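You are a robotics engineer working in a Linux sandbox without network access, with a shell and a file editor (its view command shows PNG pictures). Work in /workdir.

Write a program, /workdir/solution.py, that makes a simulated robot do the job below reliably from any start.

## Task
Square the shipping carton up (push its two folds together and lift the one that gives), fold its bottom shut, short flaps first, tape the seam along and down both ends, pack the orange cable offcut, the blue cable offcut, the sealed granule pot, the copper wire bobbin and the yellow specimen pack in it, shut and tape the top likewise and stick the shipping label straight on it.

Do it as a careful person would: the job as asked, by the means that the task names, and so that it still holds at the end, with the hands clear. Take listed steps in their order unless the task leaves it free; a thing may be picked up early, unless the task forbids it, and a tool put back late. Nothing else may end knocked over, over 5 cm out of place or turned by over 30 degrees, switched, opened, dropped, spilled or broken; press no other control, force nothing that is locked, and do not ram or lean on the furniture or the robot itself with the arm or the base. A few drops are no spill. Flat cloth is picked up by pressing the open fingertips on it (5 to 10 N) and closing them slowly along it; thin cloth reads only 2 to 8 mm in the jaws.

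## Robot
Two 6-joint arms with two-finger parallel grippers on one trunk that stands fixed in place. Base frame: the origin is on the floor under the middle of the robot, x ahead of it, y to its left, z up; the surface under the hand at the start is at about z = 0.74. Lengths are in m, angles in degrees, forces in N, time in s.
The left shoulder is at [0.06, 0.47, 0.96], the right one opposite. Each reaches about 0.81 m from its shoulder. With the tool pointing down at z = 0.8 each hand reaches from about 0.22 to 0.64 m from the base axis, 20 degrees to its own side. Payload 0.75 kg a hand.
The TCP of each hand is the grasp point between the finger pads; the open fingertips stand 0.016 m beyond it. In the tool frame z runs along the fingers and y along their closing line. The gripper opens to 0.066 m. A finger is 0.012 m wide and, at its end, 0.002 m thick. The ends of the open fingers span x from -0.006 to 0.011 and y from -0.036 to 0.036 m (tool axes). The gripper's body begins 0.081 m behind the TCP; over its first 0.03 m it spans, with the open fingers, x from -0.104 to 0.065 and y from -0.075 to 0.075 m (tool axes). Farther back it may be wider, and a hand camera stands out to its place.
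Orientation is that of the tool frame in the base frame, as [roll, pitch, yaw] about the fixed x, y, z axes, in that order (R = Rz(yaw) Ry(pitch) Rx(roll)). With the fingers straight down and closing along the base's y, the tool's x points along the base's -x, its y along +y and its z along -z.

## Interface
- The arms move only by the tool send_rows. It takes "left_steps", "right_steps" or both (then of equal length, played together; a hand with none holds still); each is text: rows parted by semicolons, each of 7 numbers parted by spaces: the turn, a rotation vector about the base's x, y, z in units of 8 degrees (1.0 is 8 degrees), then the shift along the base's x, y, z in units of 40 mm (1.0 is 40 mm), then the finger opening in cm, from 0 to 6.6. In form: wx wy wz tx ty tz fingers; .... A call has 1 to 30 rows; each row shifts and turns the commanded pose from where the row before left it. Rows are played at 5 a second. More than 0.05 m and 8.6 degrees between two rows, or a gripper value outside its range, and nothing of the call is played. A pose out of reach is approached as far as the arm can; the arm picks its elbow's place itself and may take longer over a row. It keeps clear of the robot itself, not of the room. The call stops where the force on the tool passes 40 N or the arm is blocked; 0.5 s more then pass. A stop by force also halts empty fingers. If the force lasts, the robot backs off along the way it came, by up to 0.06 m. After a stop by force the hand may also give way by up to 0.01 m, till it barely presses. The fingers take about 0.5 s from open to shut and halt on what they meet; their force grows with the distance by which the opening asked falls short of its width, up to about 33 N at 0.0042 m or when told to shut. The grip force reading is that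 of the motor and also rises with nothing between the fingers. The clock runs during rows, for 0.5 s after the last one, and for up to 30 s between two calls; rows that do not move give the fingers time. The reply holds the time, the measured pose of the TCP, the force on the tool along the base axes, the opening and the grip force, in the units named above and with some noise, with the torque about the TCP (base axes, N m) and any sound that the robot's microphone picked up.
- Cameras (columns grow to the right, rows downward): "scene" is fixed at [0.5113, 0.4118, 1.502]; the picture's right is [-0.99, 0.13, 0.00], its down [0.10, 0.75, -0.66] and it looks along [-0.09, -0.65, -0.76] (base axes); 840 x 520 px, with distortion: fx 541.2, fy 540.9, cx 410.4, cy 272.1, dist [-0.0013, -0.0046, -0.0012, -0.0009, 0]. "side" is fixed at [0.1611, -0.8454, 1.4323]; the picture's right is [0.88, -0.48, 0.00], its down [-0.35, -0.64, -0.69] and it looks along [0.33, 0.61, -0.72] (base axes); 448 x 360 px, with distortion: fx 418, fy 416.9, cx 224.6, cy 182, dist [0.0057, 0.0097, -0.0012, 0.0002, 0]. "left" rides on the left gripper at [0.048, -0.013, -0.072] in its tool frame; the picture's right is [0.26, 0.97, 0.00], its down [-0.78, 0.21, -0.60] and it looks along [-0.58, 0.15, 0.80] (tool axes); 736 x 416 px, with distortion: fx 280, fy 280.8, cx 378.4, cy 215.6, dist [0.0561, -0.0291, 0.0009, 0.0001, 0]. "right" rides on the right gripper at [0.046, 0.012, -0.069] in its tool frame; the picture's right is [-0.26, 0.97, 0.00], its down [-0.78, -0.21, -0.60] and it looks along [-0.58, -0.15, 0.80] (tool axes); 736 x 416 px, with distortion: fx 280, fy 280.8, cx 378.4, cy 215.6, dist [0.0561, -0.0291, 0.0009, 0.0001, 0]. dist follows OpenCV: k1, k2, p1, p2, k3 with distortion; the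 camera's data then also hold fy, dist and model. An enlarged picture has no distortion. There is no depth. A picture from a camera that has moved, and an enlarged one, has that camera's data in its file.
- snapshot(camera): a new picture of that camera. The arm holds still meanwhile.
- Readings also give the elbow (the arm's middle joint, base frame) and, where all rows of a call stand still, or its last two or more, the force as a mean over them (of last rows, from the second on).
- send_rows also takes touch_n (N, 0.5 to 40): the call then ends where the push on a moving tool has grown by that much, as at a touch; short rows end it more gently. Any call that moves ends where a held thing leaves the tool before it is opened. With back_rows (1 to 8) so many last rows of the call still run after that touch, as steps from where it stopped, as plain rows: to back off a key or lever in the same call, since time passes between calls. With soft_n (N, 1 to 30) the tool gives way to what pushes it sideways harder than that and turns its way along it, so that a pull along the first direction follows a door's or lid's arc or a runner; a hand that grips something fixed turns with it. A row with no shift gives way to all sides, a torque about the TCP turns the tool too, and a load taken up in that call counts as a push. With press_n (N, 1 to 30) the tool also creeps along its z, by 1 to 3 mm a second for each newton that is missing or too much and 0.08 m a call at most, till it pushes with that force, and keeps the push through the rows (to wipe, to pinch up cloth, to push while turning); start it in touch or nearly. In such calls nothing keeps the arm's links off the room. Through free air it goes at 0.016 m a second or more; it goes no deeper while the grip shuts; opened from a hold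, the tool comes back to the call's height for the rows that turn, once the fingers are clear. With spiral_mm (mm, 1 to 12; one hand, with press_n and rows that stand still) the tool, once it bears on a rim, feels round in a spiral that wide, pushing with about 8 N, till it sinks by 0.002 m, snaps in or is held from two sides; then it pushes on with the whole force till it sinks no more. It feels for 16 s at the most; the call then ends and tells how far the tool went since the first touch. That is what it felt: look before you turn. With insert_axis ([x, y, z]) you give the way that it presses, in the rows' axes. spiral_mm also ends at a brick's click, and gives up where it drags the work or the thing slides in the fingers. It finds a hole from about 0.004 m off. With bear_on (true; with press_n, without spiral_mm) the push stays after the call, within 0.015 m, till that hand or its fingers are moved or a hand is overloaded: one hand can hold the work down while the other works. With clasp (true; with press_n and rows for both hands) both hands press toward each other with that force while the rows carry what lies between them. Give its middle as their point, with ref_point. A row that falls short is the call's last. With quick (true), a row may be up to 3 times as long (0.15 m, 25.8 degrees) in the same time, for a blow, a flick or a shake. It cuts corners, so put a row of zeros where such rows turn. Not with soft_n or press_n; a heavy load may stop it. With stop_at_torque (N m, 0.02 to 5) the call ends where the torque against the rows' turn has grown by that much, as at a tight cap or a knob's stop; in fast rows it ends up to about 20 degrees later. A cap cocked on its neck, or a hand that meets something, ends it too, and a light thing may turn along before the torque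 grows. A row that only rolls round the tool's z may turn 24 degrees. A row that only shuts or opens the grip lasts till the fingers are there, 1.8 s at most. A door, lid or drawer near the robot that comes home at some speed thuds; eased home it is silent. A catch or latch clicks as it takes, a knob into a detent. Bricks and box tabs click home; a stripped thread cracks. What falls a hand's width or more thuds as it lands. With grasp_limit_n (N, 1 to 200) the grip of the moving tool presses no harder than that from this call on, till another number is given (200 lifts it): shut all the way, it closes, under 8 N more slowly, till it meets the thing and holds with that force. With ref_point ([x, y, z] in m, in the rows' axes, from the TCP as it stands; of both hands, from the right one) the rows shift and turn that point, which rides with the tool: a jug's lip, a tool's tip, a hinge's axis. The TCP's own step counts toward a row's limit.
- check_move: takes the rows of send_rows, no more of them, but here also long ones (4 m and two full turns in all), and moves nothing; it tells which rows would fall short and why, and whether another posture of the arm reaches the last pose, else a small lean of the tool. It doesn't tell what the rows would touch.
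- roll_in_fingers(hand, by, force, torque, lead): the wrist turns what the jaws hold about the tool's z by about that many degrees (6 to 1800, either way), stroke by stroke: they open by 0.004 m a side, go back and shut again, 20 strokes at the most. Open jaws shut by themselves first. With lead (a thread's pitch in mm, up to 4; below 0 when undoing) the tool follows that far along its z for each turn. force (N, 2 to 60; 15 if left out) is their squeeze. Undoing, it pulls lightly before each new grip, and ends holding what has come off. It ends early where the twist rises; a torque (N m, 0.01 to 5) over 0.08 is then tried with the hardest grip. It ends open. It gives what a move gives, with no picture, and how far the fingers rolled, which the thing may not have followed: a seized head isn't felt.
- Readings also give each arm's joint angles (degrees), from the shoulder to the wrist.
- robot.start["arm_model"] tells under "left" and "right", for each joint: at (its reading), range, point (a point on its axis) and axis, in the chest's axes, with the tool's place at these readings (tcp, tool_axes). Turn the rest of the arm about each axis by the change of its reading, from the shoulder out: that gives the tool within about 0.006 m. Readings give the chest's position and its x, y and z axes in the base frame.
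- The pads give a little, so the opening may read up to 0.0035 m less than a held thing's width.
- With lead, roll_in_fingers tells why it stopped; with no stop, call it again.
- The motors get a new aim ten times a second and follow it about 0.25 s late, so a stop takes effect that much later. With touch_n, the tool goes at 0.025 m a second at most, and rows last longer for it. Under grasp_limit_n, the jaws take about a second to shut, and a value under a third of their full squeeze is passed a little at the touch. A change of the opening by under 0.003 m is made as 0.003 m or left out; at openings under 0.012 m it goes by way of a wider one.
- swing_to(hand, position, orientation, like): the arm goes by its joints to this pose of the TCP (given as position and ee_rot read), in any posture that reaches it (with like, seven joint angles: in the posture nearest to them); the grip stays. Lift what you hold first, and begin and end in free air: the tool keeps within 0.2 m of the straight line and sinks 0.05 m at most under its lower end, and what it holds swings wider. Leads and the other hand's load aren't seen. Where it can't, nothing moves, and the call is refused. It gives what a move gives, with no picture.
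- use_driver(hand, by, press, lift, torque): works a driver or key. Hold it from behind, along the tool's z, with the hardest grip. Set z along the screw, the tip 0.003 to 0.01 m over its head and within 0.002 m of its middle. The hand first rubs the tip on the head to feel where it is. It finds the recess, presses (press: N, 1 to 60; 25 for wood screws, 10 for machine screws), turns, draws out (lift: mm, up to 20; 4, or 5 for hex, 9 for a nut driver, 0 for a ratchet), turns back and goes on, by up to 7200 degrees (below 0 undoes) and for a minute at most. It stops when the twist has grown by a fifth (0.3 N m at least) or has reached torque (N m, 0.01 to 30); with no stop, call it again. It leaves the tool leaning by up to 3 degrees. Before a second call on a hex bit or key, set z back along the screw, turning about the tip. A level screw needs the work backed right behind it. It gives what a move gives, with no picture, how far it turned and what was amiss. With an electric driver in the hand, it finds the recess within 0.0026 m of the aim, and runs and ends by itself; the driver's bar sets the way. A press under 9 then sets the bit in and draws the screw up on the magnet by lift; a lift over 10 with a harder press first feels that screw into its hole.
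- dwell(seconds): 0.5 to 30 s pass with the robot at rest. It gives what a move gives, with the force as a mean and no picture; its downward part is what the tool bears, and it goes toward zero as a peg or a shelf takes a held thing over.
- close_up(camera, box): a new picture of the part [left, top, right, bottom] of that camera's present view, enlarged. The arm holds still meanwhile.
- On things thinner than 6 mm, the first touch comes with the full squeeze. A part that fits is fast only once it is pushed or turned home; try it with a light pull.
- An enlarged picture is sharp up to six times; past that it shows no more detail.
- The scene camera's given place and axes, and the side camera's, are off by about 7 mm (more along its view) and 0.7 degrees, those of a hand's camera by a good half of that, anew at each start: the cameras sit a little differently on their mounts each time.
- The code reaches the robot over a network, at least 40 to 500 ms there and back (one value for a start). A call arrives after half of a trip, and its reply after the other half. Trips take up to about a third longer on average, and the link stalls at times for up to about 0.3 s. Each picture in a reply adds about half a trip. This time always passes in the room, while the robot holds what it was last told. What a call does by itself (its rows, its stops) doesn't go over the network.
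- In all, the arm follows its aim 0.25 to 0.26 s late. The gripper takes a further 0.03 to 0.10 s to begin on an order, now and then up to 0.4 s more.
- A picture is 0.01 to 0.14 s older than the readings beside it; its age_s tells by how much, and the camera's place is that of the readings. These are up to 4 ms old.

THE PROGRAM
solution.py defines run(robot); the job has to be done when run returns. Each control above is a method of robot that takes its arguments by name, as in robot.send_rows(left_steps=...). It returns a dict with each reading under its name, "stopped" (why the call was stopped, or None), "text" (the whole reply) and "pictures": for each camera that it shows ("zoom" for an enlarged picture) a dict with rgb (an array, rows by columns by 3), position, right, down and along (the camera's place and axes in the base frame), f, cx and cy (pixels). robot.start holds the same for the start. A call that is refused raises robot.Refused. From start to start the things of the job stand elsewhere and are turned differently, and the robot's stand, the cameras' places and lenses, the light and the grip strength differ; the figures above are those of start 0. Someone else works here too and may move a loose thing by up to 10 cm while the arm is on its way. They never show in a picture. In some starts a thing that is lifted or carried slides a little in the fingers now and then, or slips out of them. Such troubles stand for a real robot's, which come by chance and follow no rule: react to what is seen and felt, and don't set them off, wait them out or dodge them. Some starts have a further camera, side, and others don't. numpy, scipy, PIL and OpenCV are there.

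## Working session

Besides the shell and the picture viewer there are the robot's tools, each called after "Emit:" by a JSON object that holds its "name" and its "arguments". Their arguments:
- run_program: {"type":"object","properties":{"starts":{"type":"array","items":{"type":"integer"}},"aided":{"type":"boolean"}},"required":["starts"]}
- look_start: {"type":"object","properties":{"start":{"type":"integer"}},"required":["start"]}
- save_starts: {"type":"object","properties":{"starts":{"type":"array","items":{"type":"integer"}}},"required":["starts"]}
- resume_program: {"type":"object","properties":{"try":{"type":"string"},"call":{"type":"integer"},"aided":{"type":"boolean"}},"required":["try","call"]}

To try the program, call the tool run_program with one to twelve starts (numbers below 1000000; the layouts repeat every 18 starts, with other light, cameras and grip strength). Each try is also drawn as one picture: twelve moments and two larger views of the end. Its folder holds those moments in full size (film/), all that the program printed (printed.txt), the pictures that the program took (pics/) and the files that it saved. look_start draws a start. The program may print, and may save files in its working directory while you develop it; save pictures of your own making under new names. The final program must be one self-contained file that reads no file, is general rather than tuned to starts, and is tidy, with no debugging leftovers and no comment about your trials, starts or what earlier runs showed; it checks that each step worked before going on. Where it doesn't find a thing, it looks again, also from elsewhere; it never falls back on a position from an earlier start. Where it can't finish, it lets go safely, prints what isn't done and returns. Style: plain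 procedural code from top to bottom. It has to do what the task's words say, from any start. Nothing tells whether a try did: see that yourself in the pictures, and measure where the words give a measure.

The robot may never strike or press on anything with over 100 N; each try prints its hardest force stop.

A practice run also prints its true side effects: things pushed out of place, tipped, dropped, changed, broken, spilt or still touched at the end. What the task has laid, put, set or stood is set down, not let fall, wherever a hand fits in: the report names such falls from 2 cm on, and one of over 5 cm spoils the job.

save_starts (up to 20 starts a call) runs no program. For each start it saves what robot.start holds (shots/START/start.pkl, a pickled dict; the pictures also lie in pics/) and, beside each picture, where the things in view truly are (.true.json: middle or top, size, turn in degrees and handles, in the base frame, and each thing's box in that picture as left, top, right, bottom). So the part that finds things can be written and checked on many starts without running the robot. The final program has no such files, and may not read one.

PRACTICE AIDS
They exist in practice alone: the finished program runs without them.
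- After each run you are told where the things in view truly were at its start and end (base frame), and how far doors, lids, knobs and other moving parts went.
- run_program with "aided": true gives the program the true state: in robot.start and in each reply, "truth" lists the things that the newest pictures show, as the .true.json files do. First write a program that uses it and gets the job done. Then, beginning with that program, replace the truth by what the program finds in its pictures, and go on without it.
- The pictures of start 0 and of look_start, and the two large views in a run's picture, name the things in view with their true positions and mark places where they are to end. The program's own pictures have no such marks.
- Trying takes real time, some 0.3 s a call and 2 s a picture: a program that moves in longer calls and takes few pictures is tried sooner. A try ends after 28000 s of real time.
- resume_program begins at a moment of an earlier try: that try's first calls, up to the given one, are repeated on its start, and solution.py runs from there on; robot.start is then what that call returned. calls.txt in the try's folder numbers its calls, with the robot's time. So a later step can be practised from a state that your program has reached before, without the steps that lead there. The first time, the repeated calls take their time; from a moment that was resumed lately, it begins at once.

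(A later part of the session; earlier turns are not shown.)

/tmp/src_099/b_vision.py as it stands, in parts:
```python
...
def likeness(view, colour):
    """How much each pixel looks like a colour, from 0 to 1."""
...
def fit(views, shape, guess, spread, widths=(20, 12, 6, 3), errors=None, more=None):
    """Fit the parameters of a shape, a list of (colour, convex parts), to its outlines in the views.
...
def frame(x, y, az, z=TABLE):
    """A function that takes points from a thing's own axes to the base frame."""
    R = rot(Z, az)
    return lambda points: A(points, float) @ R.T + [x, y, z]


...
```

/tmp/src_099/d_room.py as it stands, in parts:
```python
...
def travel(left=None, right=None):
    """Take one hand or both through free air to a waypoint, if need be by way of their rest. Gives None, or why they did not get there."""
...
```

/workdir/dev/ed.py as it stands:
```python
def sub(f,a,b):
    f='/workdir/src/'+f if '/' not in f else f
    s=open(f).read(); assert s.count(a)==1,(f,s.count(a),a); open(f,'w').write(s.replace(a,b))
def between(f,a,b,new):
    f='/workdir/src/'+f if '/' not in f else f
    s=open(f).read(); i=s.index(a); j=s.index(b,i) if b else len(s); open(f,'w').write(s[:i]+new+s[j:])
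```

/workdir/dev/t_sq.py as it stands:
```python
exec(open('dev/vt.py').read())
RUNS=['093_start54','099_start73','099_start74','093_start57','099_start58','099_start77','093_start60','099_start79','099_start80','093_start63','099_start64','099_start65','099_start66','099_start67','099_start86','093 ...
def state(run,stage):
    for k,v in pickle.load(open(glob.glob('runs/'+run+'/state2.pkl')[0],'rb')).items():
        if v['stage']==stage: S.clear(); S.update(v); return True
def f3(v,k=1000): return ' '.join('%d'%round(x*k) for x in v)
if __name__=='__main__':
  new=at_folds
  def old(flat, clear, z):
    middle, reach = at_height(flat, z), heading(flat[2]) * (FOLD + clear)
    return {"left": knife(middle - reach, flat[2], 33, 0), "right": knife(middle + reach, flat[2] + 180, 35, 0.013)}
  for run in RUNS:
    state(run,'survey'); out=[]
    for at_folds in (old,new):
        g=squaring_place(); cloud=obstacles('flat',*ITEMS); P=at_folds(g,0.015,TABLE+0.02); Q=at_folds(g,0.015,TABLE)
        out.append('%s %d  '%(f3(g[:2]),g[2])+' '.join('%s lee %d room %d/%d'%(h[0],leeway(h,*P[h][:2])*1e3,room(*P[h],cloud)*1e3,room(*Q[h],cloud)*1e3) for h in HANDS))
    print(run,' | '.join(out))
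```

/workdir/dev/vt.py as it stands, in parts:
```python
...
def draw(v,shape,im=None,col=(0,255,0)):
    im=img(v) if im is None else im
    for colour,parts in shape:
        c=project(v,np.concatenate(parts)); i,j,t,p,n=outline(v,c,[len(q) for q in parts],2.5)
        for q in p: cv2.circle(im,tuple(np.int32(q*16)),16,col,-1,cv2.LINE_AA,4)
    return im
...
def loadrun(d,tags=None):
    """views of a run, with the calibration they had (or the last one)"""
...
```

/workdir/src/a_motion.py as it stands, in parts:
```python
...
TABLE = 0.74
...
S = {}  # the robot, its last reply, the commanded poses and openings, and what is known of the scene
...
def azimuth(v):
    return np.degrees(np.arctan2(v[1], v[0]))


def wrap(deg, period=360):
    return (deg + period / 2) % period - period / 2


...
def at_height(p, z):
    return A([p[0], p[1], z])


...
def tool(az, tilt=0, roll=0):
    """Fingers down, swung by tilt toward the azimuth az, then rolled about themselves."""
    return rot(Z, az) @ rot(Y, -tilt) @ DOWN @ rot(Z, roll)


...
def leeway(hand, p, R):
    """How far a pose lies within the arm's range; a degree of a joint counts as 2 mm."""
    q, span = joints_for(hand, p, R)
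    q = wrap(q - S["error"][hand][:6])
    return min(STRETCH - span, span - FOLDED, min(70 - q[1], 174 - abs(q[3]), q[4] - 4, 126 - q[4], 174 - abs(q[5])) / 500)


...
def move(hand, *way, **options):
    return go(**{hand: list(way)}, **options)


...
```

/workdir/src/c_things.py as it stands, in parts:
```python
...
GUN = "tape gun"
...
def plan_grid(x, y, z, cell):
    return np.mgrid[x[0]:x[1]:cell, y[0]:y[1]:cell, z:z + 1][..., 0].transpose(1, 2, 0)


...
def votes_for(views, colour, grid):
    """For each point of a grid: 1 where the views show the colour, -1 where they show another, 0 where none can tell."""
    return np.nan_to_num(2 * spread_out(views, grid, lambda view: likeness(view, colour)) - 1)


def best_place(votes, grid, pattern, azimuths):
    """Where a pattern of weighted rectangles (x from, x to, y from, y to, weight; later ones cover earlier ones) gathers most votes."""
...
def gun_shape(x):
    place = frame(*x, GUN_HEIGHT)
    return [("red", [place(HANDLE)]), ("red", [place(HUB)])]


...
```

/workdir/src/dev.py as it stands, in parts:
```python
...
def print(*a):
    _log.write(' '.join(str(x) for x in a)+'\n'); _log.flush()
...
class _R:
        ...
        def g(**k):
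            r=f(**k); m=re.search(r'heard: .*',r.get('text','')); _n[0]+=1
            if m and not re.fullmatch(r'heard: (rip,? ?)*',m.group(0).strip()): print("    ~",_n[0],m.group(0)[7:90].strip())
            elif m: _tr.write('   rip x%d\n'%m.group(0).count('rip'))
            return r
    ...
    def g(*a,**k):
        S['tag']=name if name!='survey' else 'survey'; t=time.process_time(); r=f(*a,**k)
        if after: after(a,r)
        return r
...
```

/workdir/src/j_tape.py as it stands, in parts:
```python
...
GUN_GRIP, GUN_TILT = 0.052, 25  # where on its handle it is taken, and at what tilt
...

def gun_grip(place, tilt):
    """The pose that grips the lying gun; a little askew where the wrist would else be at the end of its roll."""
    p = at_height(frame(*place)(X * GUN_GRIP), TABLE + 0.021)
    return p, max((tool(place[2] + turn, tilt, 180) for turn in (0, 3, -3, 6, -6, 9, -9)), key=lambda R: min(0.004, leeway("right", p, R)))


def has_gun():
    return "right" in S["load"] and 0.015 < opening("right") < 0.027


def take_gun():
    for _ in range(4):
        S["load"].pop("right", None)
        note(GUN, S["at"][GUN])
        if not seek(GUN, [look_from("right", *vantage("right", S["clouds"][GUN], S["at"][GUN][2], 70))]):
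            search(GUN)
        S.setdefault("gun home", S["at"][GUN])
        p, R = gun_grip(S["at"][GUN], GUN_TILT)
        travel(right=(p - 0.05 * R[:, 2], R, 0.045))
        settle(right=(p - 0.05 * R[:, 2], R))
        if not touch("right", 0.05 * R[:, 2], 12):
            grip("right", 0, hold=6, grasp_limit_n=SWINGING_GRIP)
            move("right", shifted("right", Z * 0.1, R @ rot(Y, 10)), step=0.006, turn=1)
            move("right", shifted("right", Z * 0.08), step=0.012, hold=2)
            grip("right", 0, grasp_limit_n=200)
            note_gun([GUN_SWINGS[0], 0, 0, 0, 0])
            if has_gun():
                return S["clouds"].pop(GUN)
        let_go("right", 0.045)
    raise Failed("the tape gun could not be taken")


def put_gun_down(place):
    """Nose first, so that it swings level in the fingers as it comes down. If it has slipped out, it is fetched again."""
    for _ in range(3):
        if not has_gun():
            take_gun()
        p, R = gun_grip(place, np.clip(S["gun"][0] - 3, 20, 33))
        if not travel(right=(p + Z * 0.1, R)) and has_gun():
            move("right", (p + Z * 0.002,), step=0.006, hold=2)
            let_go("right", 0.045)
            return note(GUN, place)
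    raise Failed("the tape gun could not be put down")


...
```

```bash
cd /workdir && python3 - <<'E'
exec(open('dev/ed.py').read())
between('j_tape.py','def gun_grip(','def has_gun','''def gun_grip(place, tilt, spare):
    """The pose that grips the lying gun; a little askew where the wrist would else have less than that leeway there and just above."""
    p = at_height(frame(*place)(X * GUN_GRIP), TABLE + 0.021)
    return p, max((tool(place[2] + turn, tilt, 180) for turn in (0, 3, -3, 6, -6, 9, -9)),
                  key=lambda R: min(spare, *(leeway("right", p + Z * up, R) for up in (0, 0.02, 0.04, 0.07))))


''')
sub('j_tape.py','gun_grip(S["at"][GUN], GUN_TILT)','gun_grip(S["at"][GUN], GUN_TILT, 0.004)')
sub('j_tape.py','''np.clip(S["gun"][0] - 3, 20, 33))
        if not travel(right=(p + Z * 0.1, R)) and has_gun():
            move("right", (p + Z * 0.002,), step=0.006, hold=2)
''','''np.clip(S["gun"][0] - 3, 20, 33), 0.014)
        travel(right=(p + Z * 0.1, R))
        if has_gun():
            if move("right", (p + Z * 0.002,), step=0.006, hold=2):
                move("right", (p + Z * 0.002, R), step=0.003, turn=1)
''')
E
python3 - <<'E'
exec(open('dev/t_sq.py').read().split("if __name__")[0])
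for i,run in enumerate(RUNS):
    state(run,'survey'); g=S['at'][GUN]; o=[]
    for tilt,sp in ((25,0.004),(33,0.014)):
        p,R=gun_grip(g,tilt,sp); o.append('turn %d lee %d'%(round(wrap(azimuth(R[:,2])-g[2])),1e3*min(leeway('right',p+Z*z,R) for z in np.arange(0,0.1,0.01))))
    print(i,*o,end=' | ')
print()
V=[v for v in loadrun('099_start66',None) if v['camera']=='right']
ims=[]
for v in V:
    if v['tag'] in('search','bend_pair','sees_carton','survey') and v['given'][0][1]<-0.3 and (v['tag']!='survey' or len(ims)<2):
        grid = plan_grid((0.15, 0.8), (-0.9, -0.3), TABLE + 0.048, 0.004)
        pattern = [(-0.07, 0.08, -0.03, 0.03, -0.2), (-0.058, 0.07, -0.011, 0.011, 0.4), (0.1, 0.16, -0.004, 0.056, 0.4)]
        rough, score = best_place(votes_for([v], "red", grid), grid, pattern, range(-60, 61, 3))
        x,_,ag=fit([v],gun_shape,rough,(0.015, 0.015, 10), (14, 8, 5, 3)); print(v['tag'],v['file'][-14:],rough,'%.2f'%score,x,ag)
        if score>0.2 and len(ims)<8: ims.append(cv2.resize(np.hstack([draw(v,gun_shape(x)),cv2.cvtColor(np.uint8(255*likeness(v,'red')),cv2.COLOR_GRAY2BGR)]),None,fx=0.5,fy=0.5))
ims=(ims+[ims[0]*0]*8)[:8]
cv2.imwrite('/tmp/m.png',np.vstack([np.hstack(ims[k:k+2]) for k in (0,2,4,6)]))
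E
sed -n 90,183p src/b_vision.py
```

```text
0 turn 0 lee 66 turn 0 lee 67 | 1 turn 0 lee 54 turn 0 lee 60 | 2 turn 0 lee 24 turn 0 lee 20 | 3 turn 0 lee 11 turn 9 lee 13 | 4 turn 9 lee 3 turn 9 lee 5 | 5 turn 6 lee 5 turn 9 lee 12 | 6 turn 0 lee 15 turn 0 lee 24 | 7 turn 0 lee 56 turn 0 lee 55 | 8 turn 0 lee 47 turn 0 lee 52 | 9 turn 0 lee 15 turn 0 lee 21 | 10 turn -6 lee 5 turn -9 lee 16 | 11 turn 0 lee 56 turn 0 lee 63 | 12 turn 6 lee 4 turn 9 lee 11 | 13 turn 0 lee 21 turn 0 lee 30 | 14 turn 0 lee 39 turn 0 lee 44 | 15 turn 0 lee 42 turn 0 lee 33 | 16 turn 0 lee 47 turn 0 lee 41 | 17 turn 0 lee 22 turn 0 lee 24 | 
survey /004_right.png [ 0.41 -0.51 -3.  ] 0.79 [ 0.41 -0.51 -0.71] [[44 44]]
survey /015_right.png [  0.63  -0.38 -54.  ] 0.09 [  0.63  -0.38 -54.  ] [[ 0 30]]
survey /018_right.png [ 0.65 -0.46 18.  ] 0.09 [ 0.65 -0.46 18.  ] [[0 0]]
search /057_right.png [  0.71  -0.33 -30.  ] 0.09 [  0.71  -0.33 -30.  ] [[ 0 11]]
search /060_right.png [ 0.41 -0.5  -6.  ] 0.52 [ 0.4  -0.5  -5.99] [[32 65]]
sees_carton /125_right.png [ 0.73 -0.39 21.  ] 0.09 [ 0.73 -0.39 21.  ] [[ 0 36]]
sees_carton /148_right.png [  0.66  -0.65 -24.  ] 0.09 [  0.66  -0.65 -24.  ] [[0 0]]
sees_carton /160_right.png [  0.61  -0.46 -24.  ] 0.08 [  0.61  -0.46 -24.  ] [[0 0]]
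sees_carton /180_right.png [ 0.73 -0.58  6.  ] 0.08 [ 0.73 -0.58  6.  ] [[ 0 31]]
sees_carton /198_right.png [ 0.74 -0.47 21.  ] 0.08 [ 0.74 -0.47 21.  ] [[ 0 34]]
sees_carton /201_right.png [ 0.49 -0.43 15.  ] 0.09 [ 0.49 -0.43 15.  ] [[0 9]]
search /204_right.png [ 0.4  -0.51 -9.  ] 0.14 [  0.41  -0.51 -10.3 ] [[ 9 12]]
search /207_right.png [ 0.48 -0.41 30.  ] 0.11 [ 0.48 -0.41 30.  ] [[ 0 15]]
search /211_right.png [  0.49  -0.71 -54.  ] 0.10 [  0.49  -0.71 -54.  ] [[ 0 10]]
search /214_right.png [ 0.39 -0.51 -9.  ] 0.13 [ 0.39 -0.5  -9.54] [[ 4 16]]
search /217_right.png [ 0.41 -0.51 -6.  ] 0.54 [ 0.41 -0.5  -7.86] [[ 97 101]]
sees_carton /268_right.png [ 0.73 -0.4  21.  ] 0.09 [ 0.73 -0.4  21.  ] [[ 0 40]]
sees_carton /291_right.png [ 0.62 -0.4   0.  ] 0.10 [ 0.62 -0.4   0.  ] [[ 0 16]]
sees_carton /314_right.png [ 0.64 -0.42  0.  ] 0.10 [ 0.64 -0.42  0.  ] [[ 0 14]]
sees_carton /560_right.png [ 0.71 -0.5   6.  ] 0.09 [ 0.71 -0.5   6.  ] [[ 0 35]]
sees_carton /580_right.png [  0.57  -0.52 -60.  ] 0.10 [  0.58  -0.53 -60.17] [[10 18]]
sees_carton /597_right.png [  0.62  -0.47 -27.  ] 0.09 [  0.62  -0.47 -27.  ] [[0 0]]
sees_carton /600_right.png [ 0.5  -0.44  6.  ] 0.09 [ 0.5  -0.44  6.  ] [[0 5]]
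search /603_right.png [ 0.39 -0.52 -9.  ] 0.18 [ 0.4  -0.52 -8.29] [[25 25]]
search /606_right.png [ 0.49 -0.41 30.  ] 0.10 [ 0.49 -0.41 30.  ] [[ 0 11]]
search /609_right.png [  0.49  -0.71 -54.  ] 0.10 [  0.49  -0.71 -54.  ] [[0 8]]
search /612_right.png [ 0.38 -0.52 -9.  ] 0.15 [  0.38  -0.51 -10.39] [[ 7 21]]
search /615_right.png [ 0.41 -0.52 -9.  ] 0.53 [ 0.4  -0.51 -8.6 ] [[94 98]]
sees_carton /661_right.png [ 0.73 -0.43 21.  ] 0.09 [ 0.73 -0.43 21.  ] [[ 0 39]]
sees_carton /700_right.png [ 0.72 -0.43 18.  ] 0.09 [ 0.72 -0.43 18.  ] [[ 0 37]]
def likeness(view, colour):
    """How much each pixel looks like a colour, from 0 to 1."""
    if colour not in view:
        first, last, weak, strong, dim = COLOURS[colour]
        off = np.abs(wrap(view["hue"] - (first + last) / 2))
        view[colour] = np.float32(ramp(-off, (first - last) / 2, 8) * ramp(view["strength"], weak, 0.6 * weak)
                                  * ramp(-view["strength"], -strong, 0.15) * ramp(view["bright"], dim, 0.1))
    return view[colour]


# ---------------------------------------------------------------- fitting shapes to outlines

def outline(view, corners, sizes, clear):
    """Points on the outline of a union of convex parts, each as two corners, a share between them and an outward normal."""
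    ends = np.cumsum([0, *sizes])
    hulls = [a + cv2.convexHull(np.float32(corners[a:b]), returnPoints=False)[:, 0] for a, b in zip(ends, ends[1:])]
    cover = np.zeros(view["size"][::-1], np.float32)
    for hull in hulls:
        cv2.fillConvexPoly(cover, np.int32(np.round(corners[hull] * 16)), 1, shift=4)
    i, j = np.concatenate(hulls), np.concatenate([np.roll(hull, -1) for hull in hulls])
    length = np.linalg.norm(corners[j] - corners[i], axis=1)
    count = np.clip(np.round(length / 6), 1, 400).astype(int) * (length > 1)
    i, j, t = np.repeat(i, count), np.repeat(j, count), np.concatenate([(np.arange(n) + 0.5) / max(n, 1) for n in count])[:, None]
    points, normals = corners[i] * (1 - t) + corners[j] * t, (corners[j] - corners[i]) @ [[0, -1], [1, 0]] / np.repeat(length, count)[:, None]
    beyond = sample(cover, points[None] + normals[None] * np.linspace(2, clear, 4)[:, None, None]) if len(i) else np.zeros((1, 0))
    keep = in_frame(view, points) & (beyond.max(0) < 0.5)
    return i[keep], j[keep], t[keep], points[keep], normals[keep]


def match(view, corners, sizes, colour, width):
    """Seek the edge of a colour across the outline, up to width pixels off. Dark pixels may be fingers and tell nothing."""
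    i, j, t, points, normals = outline(view, corners, sizes, max(2.5, width / 2))
    steps = np.arange(-width - 2, width + 2.01, 0.5)
    pixels = points[:, None] + normals[:, None] * steps[:, None]
    if not len(i):
        return i, j, t, points, normals, 0
    like, lit = sample(likeness(view, colour), pixels), in_sight(view, pixels)
    if colour in COLOURS:
        lit &= (sample(view["bright"], pixels) > DARK) | (like > 0.5)
    drop = (like[:, :-8] - like[:, 8:]) * lit[:, 8:] * lit[:, :-8]
    offsets = steps[4:-4]
    best = np.argmax(np.minimum(drop, 1 + drop / 10) * (1 - 0.35 * (offsets / width) ** 2), 1)
    peak = drop[np.arange(len(i)), best]
    weights = np.maximum(drop - 0.4 * peak[:, None], 0) * (np.abs(np.arange(len(offsets)) - best[:, None]) <= 6)
    found = peak > 0.5
    edges = points + normals * (weights @ offsets / (weights.sum(1) + 1e-9))[:, None]
    seen = found | (lit[:, len(steps) // 2 - 5] & lit[:, len(steps) // 2 + 5])
    return i[found], j[found], t[found], edges[found], normals[found], seen.sum()


def fit(views, shape, guess, spread, widths=(20, 12, 6, 3), errors=None, more=None):
    """Fit the parameters of a shape, a list of (colour, convex parts), to its outlines in the views.

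    Gives the parameters, how far each may still be off, and for each view how many outline points agree and how many were seen."""
    guess, spread = A(guess, float), A(spread, float)
    x = guess.copy()

    def drawn(x):
        bodies = [(colour, np.concatenate(parts), [len(part) for part in parts]) for colour, parts in shape(x)]
        return [(view, project(view, points, errors and errors(x)[view["camera"]]), sizes, colour)
                for view in views for colour, points, sizes in bodies]

    def misses(x):
        return [((c[i] * (1 - t) + c[j] * t - edges) * normals).sum(1) for (_, c, _, _), (i, j, t, edges, normals, _) in zip(drawn(x), matches)]

    def misfit(x):
        return np.concatenate([*misses(x), more(x) if more else []])

    for width in widths:
        matches = [match(*body, width) for body in drawn(x)]
        r = misfit(x)
        J = np.stack([(misfit(x + step) - r) / 0.01 for step in np.diag(spread) * 0.01], 1)
        move_by, held = np.zeros(len(x)), len(r) - (len(more(x)) if more else 0)
        for scale in np.geomspace(width / 2, max(1, width / 6), 6):
            weights = np.r_[0.1 / (1 + ((r + J @ move_by)[:held] / scale) ** 2) ** 2 / max(1, width / 4), np.ones(len(r) - held)]
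            H = J.T @ (J * weights[:, None]) + np.eye(len(x))
            move_by = -np.linalg.solve(H, J.T @ (weights * r) + (x - guess) / spread)
        x = x + move_by * spread
    agree = A([((np.abs(miss) < 2).sum(), m[5]) for miss, m in zip(misses(x), matches)]).reshape(len(views), -1, 2).sum(1)
    return x, np.sqrt(np.diag(np.linalg.inv(H))) * spread, agree


def frame(x, y, az, z=TABLE):
    """A function that takes points from a thing's own axes to the base frame."""
    R = rot(Z, az)
    return lambda points: A(points, float) @ R.T + [x, y, z]


def block(x, y, z):
    return A([(a, b, c) for a in x for b in y for c in z], float)


def drum(radius, z, centre=(0, 0), corners=16):
    return A([(centre[0] + radius * cos(a), centre[1] + radius * sin(a), h) for a in np.arange(corners) * 360 / corners for h in z])
```

View /tmp/m.png

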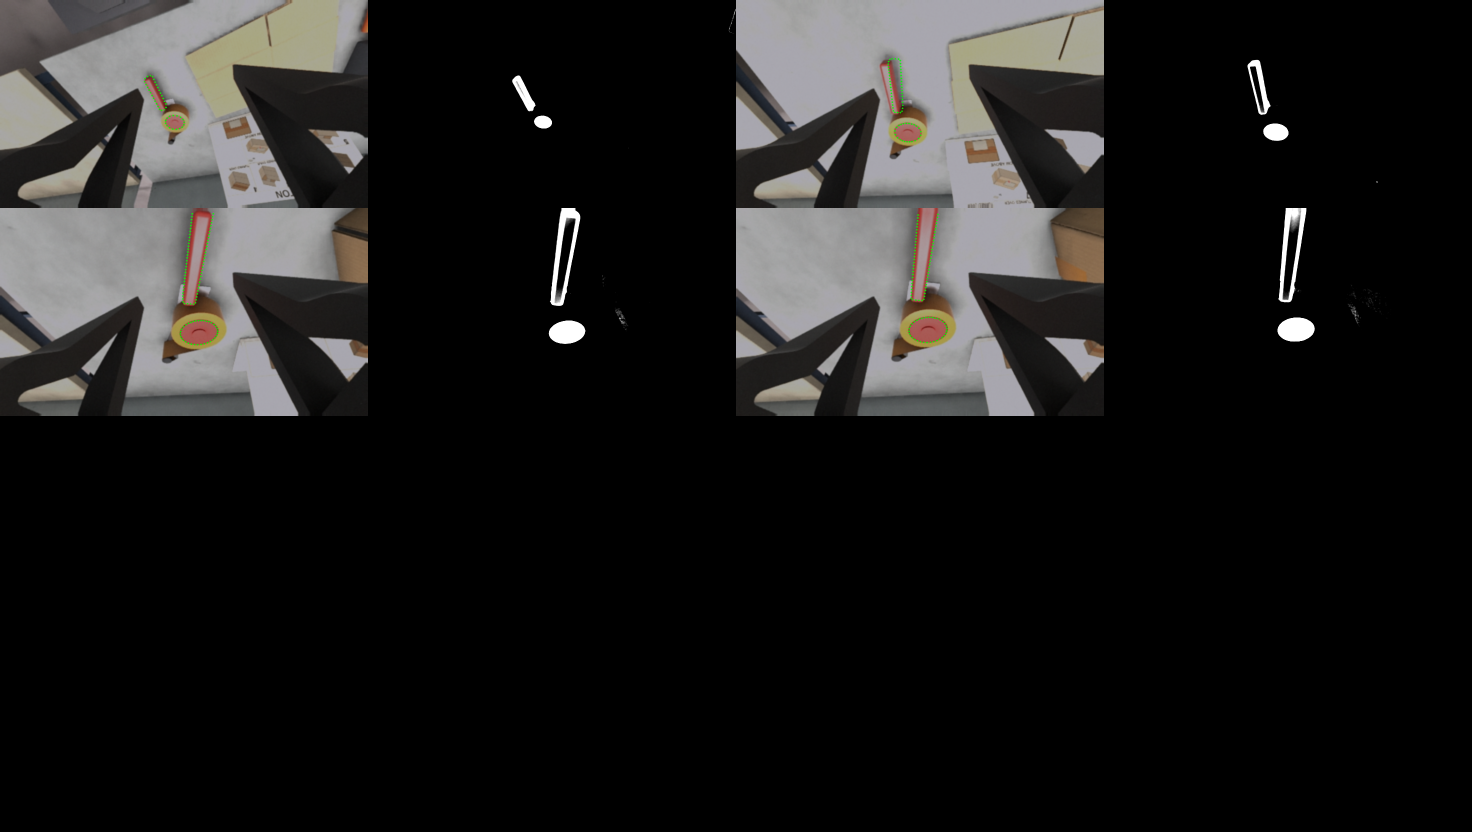

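```bash
cd /workdir && ls && wc -l src/*.py && cat b.sh && cat dev/ed.py && cat dev/vt.py
```

```text
__pycache__
b.sh
dev
g.sh
lib.py
mk.py
pics
runs
shots
solution.py
src
src_bak1
start0
  283 src/a_motion.py
  183 src/b_vision.py
  231 src/c_things.py
  111 src/d_room.py
  120 src/dev.py
   75 src/e_survey.py
  197 src/f_items.py
  123 src/g_carton.py
  221 src/h_square.py
   67 src/i_flaps.py
  181 src/j_tape.py
   63 src/k_pack.py
  101 src/l_label.py
   67 src/z_run.py
 2023 total
#!/bin/bash
# build an experiment: b.sh files...
cd /workdir; cat src/[a-z]_*.py src/dev.py "$@" > solution.py; python3 -m py_compile solution.py
def sub(f,a,b):
    f='/workdir/src/'+f if '/' not in f else f
    s=open(f).read(); assert s.count(a)==1,(f,s.count(a),a); open(f,'w').write(s.replace(a,b))
def between(f,a,b,new):
    f='/workdir/src/'+f if '/' not in f else f
    s=open(f).read(); i=s.index(a); j=s.index(b,i) if b else len(s); open(f,'w').write(s[:i]+new+s[j:])
# offline test bench for the vision code
import sys,pickle,glob,os,json,time; sys.path.insert(0,'/workdir')
import lib
for _f in sorted(glob.glob('/workdir/src/[a-y]_*.py')): exec(compile(open(_f).read(),_f,'exec'))
np.set_printoptions(precision=2,suppress=True,linewidth=200)
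def reset(): S.clear(); S.update(error={h:np.zeros(15) for h in HANDS},grey={},fingers={},eye={},at={},clouds={},load={},packed=[])
def img(v): return np.clip(v['rgb']*160,0,255).astype(np.uint8)[:,:,::-1].copy()
def draw(v,shape,im=None,col=(0,255,0)):
    im=img(v) if im is None else im
    for colour,parts in shape:
        c=project(v,np.concatenate(parts)); i,j,t,p,n=outline(v,c,[len(q) for q in parts],2.5)
        for q in p: cv2.circle(im,tuple(np.int32(q*16)),16,col,-1,cv2.LINE_AA,4)
    return im
def topview(v,x0,x1,y0,y1,z,res):
    g=np.stack(np.meshgrid(np.arange(y1,y0,-res),np.arange(x1,x0,-res)),-1)[...,::-1]; P=np.concatenate([g,np.full(g.shape[:2]+(1,),z)],-1)
    return cv2.remap(img(v),np.float32(project(v,P)),None,cv2.INTER_CUBIC)
def load44(s):
    reset(); d=f'/workdir/runs/044_start{s}'; T=[t for t in pickle.load(open(d+'/truth.pkl','rb')) if t['name']=='shipping carton'][0]; V=[]
    for f,(h,r,cam,sl) in zip([f for f in sorted(glob.glob(d+'/pics/*[t].png')) if '/000' not in f],pickle.load(open(d+'/rec.pkl','rb'))):
        S['reply']=r; V.append(view_of(h,lib.loadpic(f)))
    return V,T
def loadrun(d,tags=None):
    """views of a run, with the calibration they had (or the last one)"""
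    reset(); d=sorted(glob.glob('/workdir/runs/'+d+'*'))[0]; L=pickle.load(open(d+'/looks.pkl','rb')); V=[]
    fs=sorted([f for f in glob.glob(d+'/pics/*.png') if '/000' not in f and 'zoom' not in f],key=lambda s:int(os.path.basename(s).split('_')[0]))
    js=[(f,json.load(open(f[:-4]+'.json'))['position']) for f in fs]
    for l in L:
        k=[i for i,(f,p) in enumerate(js) if f.endswith(l['camera']+'.png') and np.abs(A(p)-l['at']).max()<2e-4]
        if not k: continue
        f=js.pop(k[0])[0]; S['reply']=l['reply']; S['grey'].update(l['grey']); S['error']=l['error']
        if tags and not any(t in l['tag'] for t in tags): continue
        v=view_of(l['camera'],lib.loadpic(f)); v.update(tag=l['tag'],truth={t['name']:t for t in l['reply'].get('truth',[])},extra=l['extra'],file=f,reply=l['reply']); V.append(v)
    for h in HANDS:
        s=[v['bright'] for v in V if v['camera']==h and v['tag']=='survey']
        if s and 'finger_mask' in globals(): S['fingers'][h]=finger_mask([v for v in V if v['camera']==h and v['tag']=='survey'])
    return V
```

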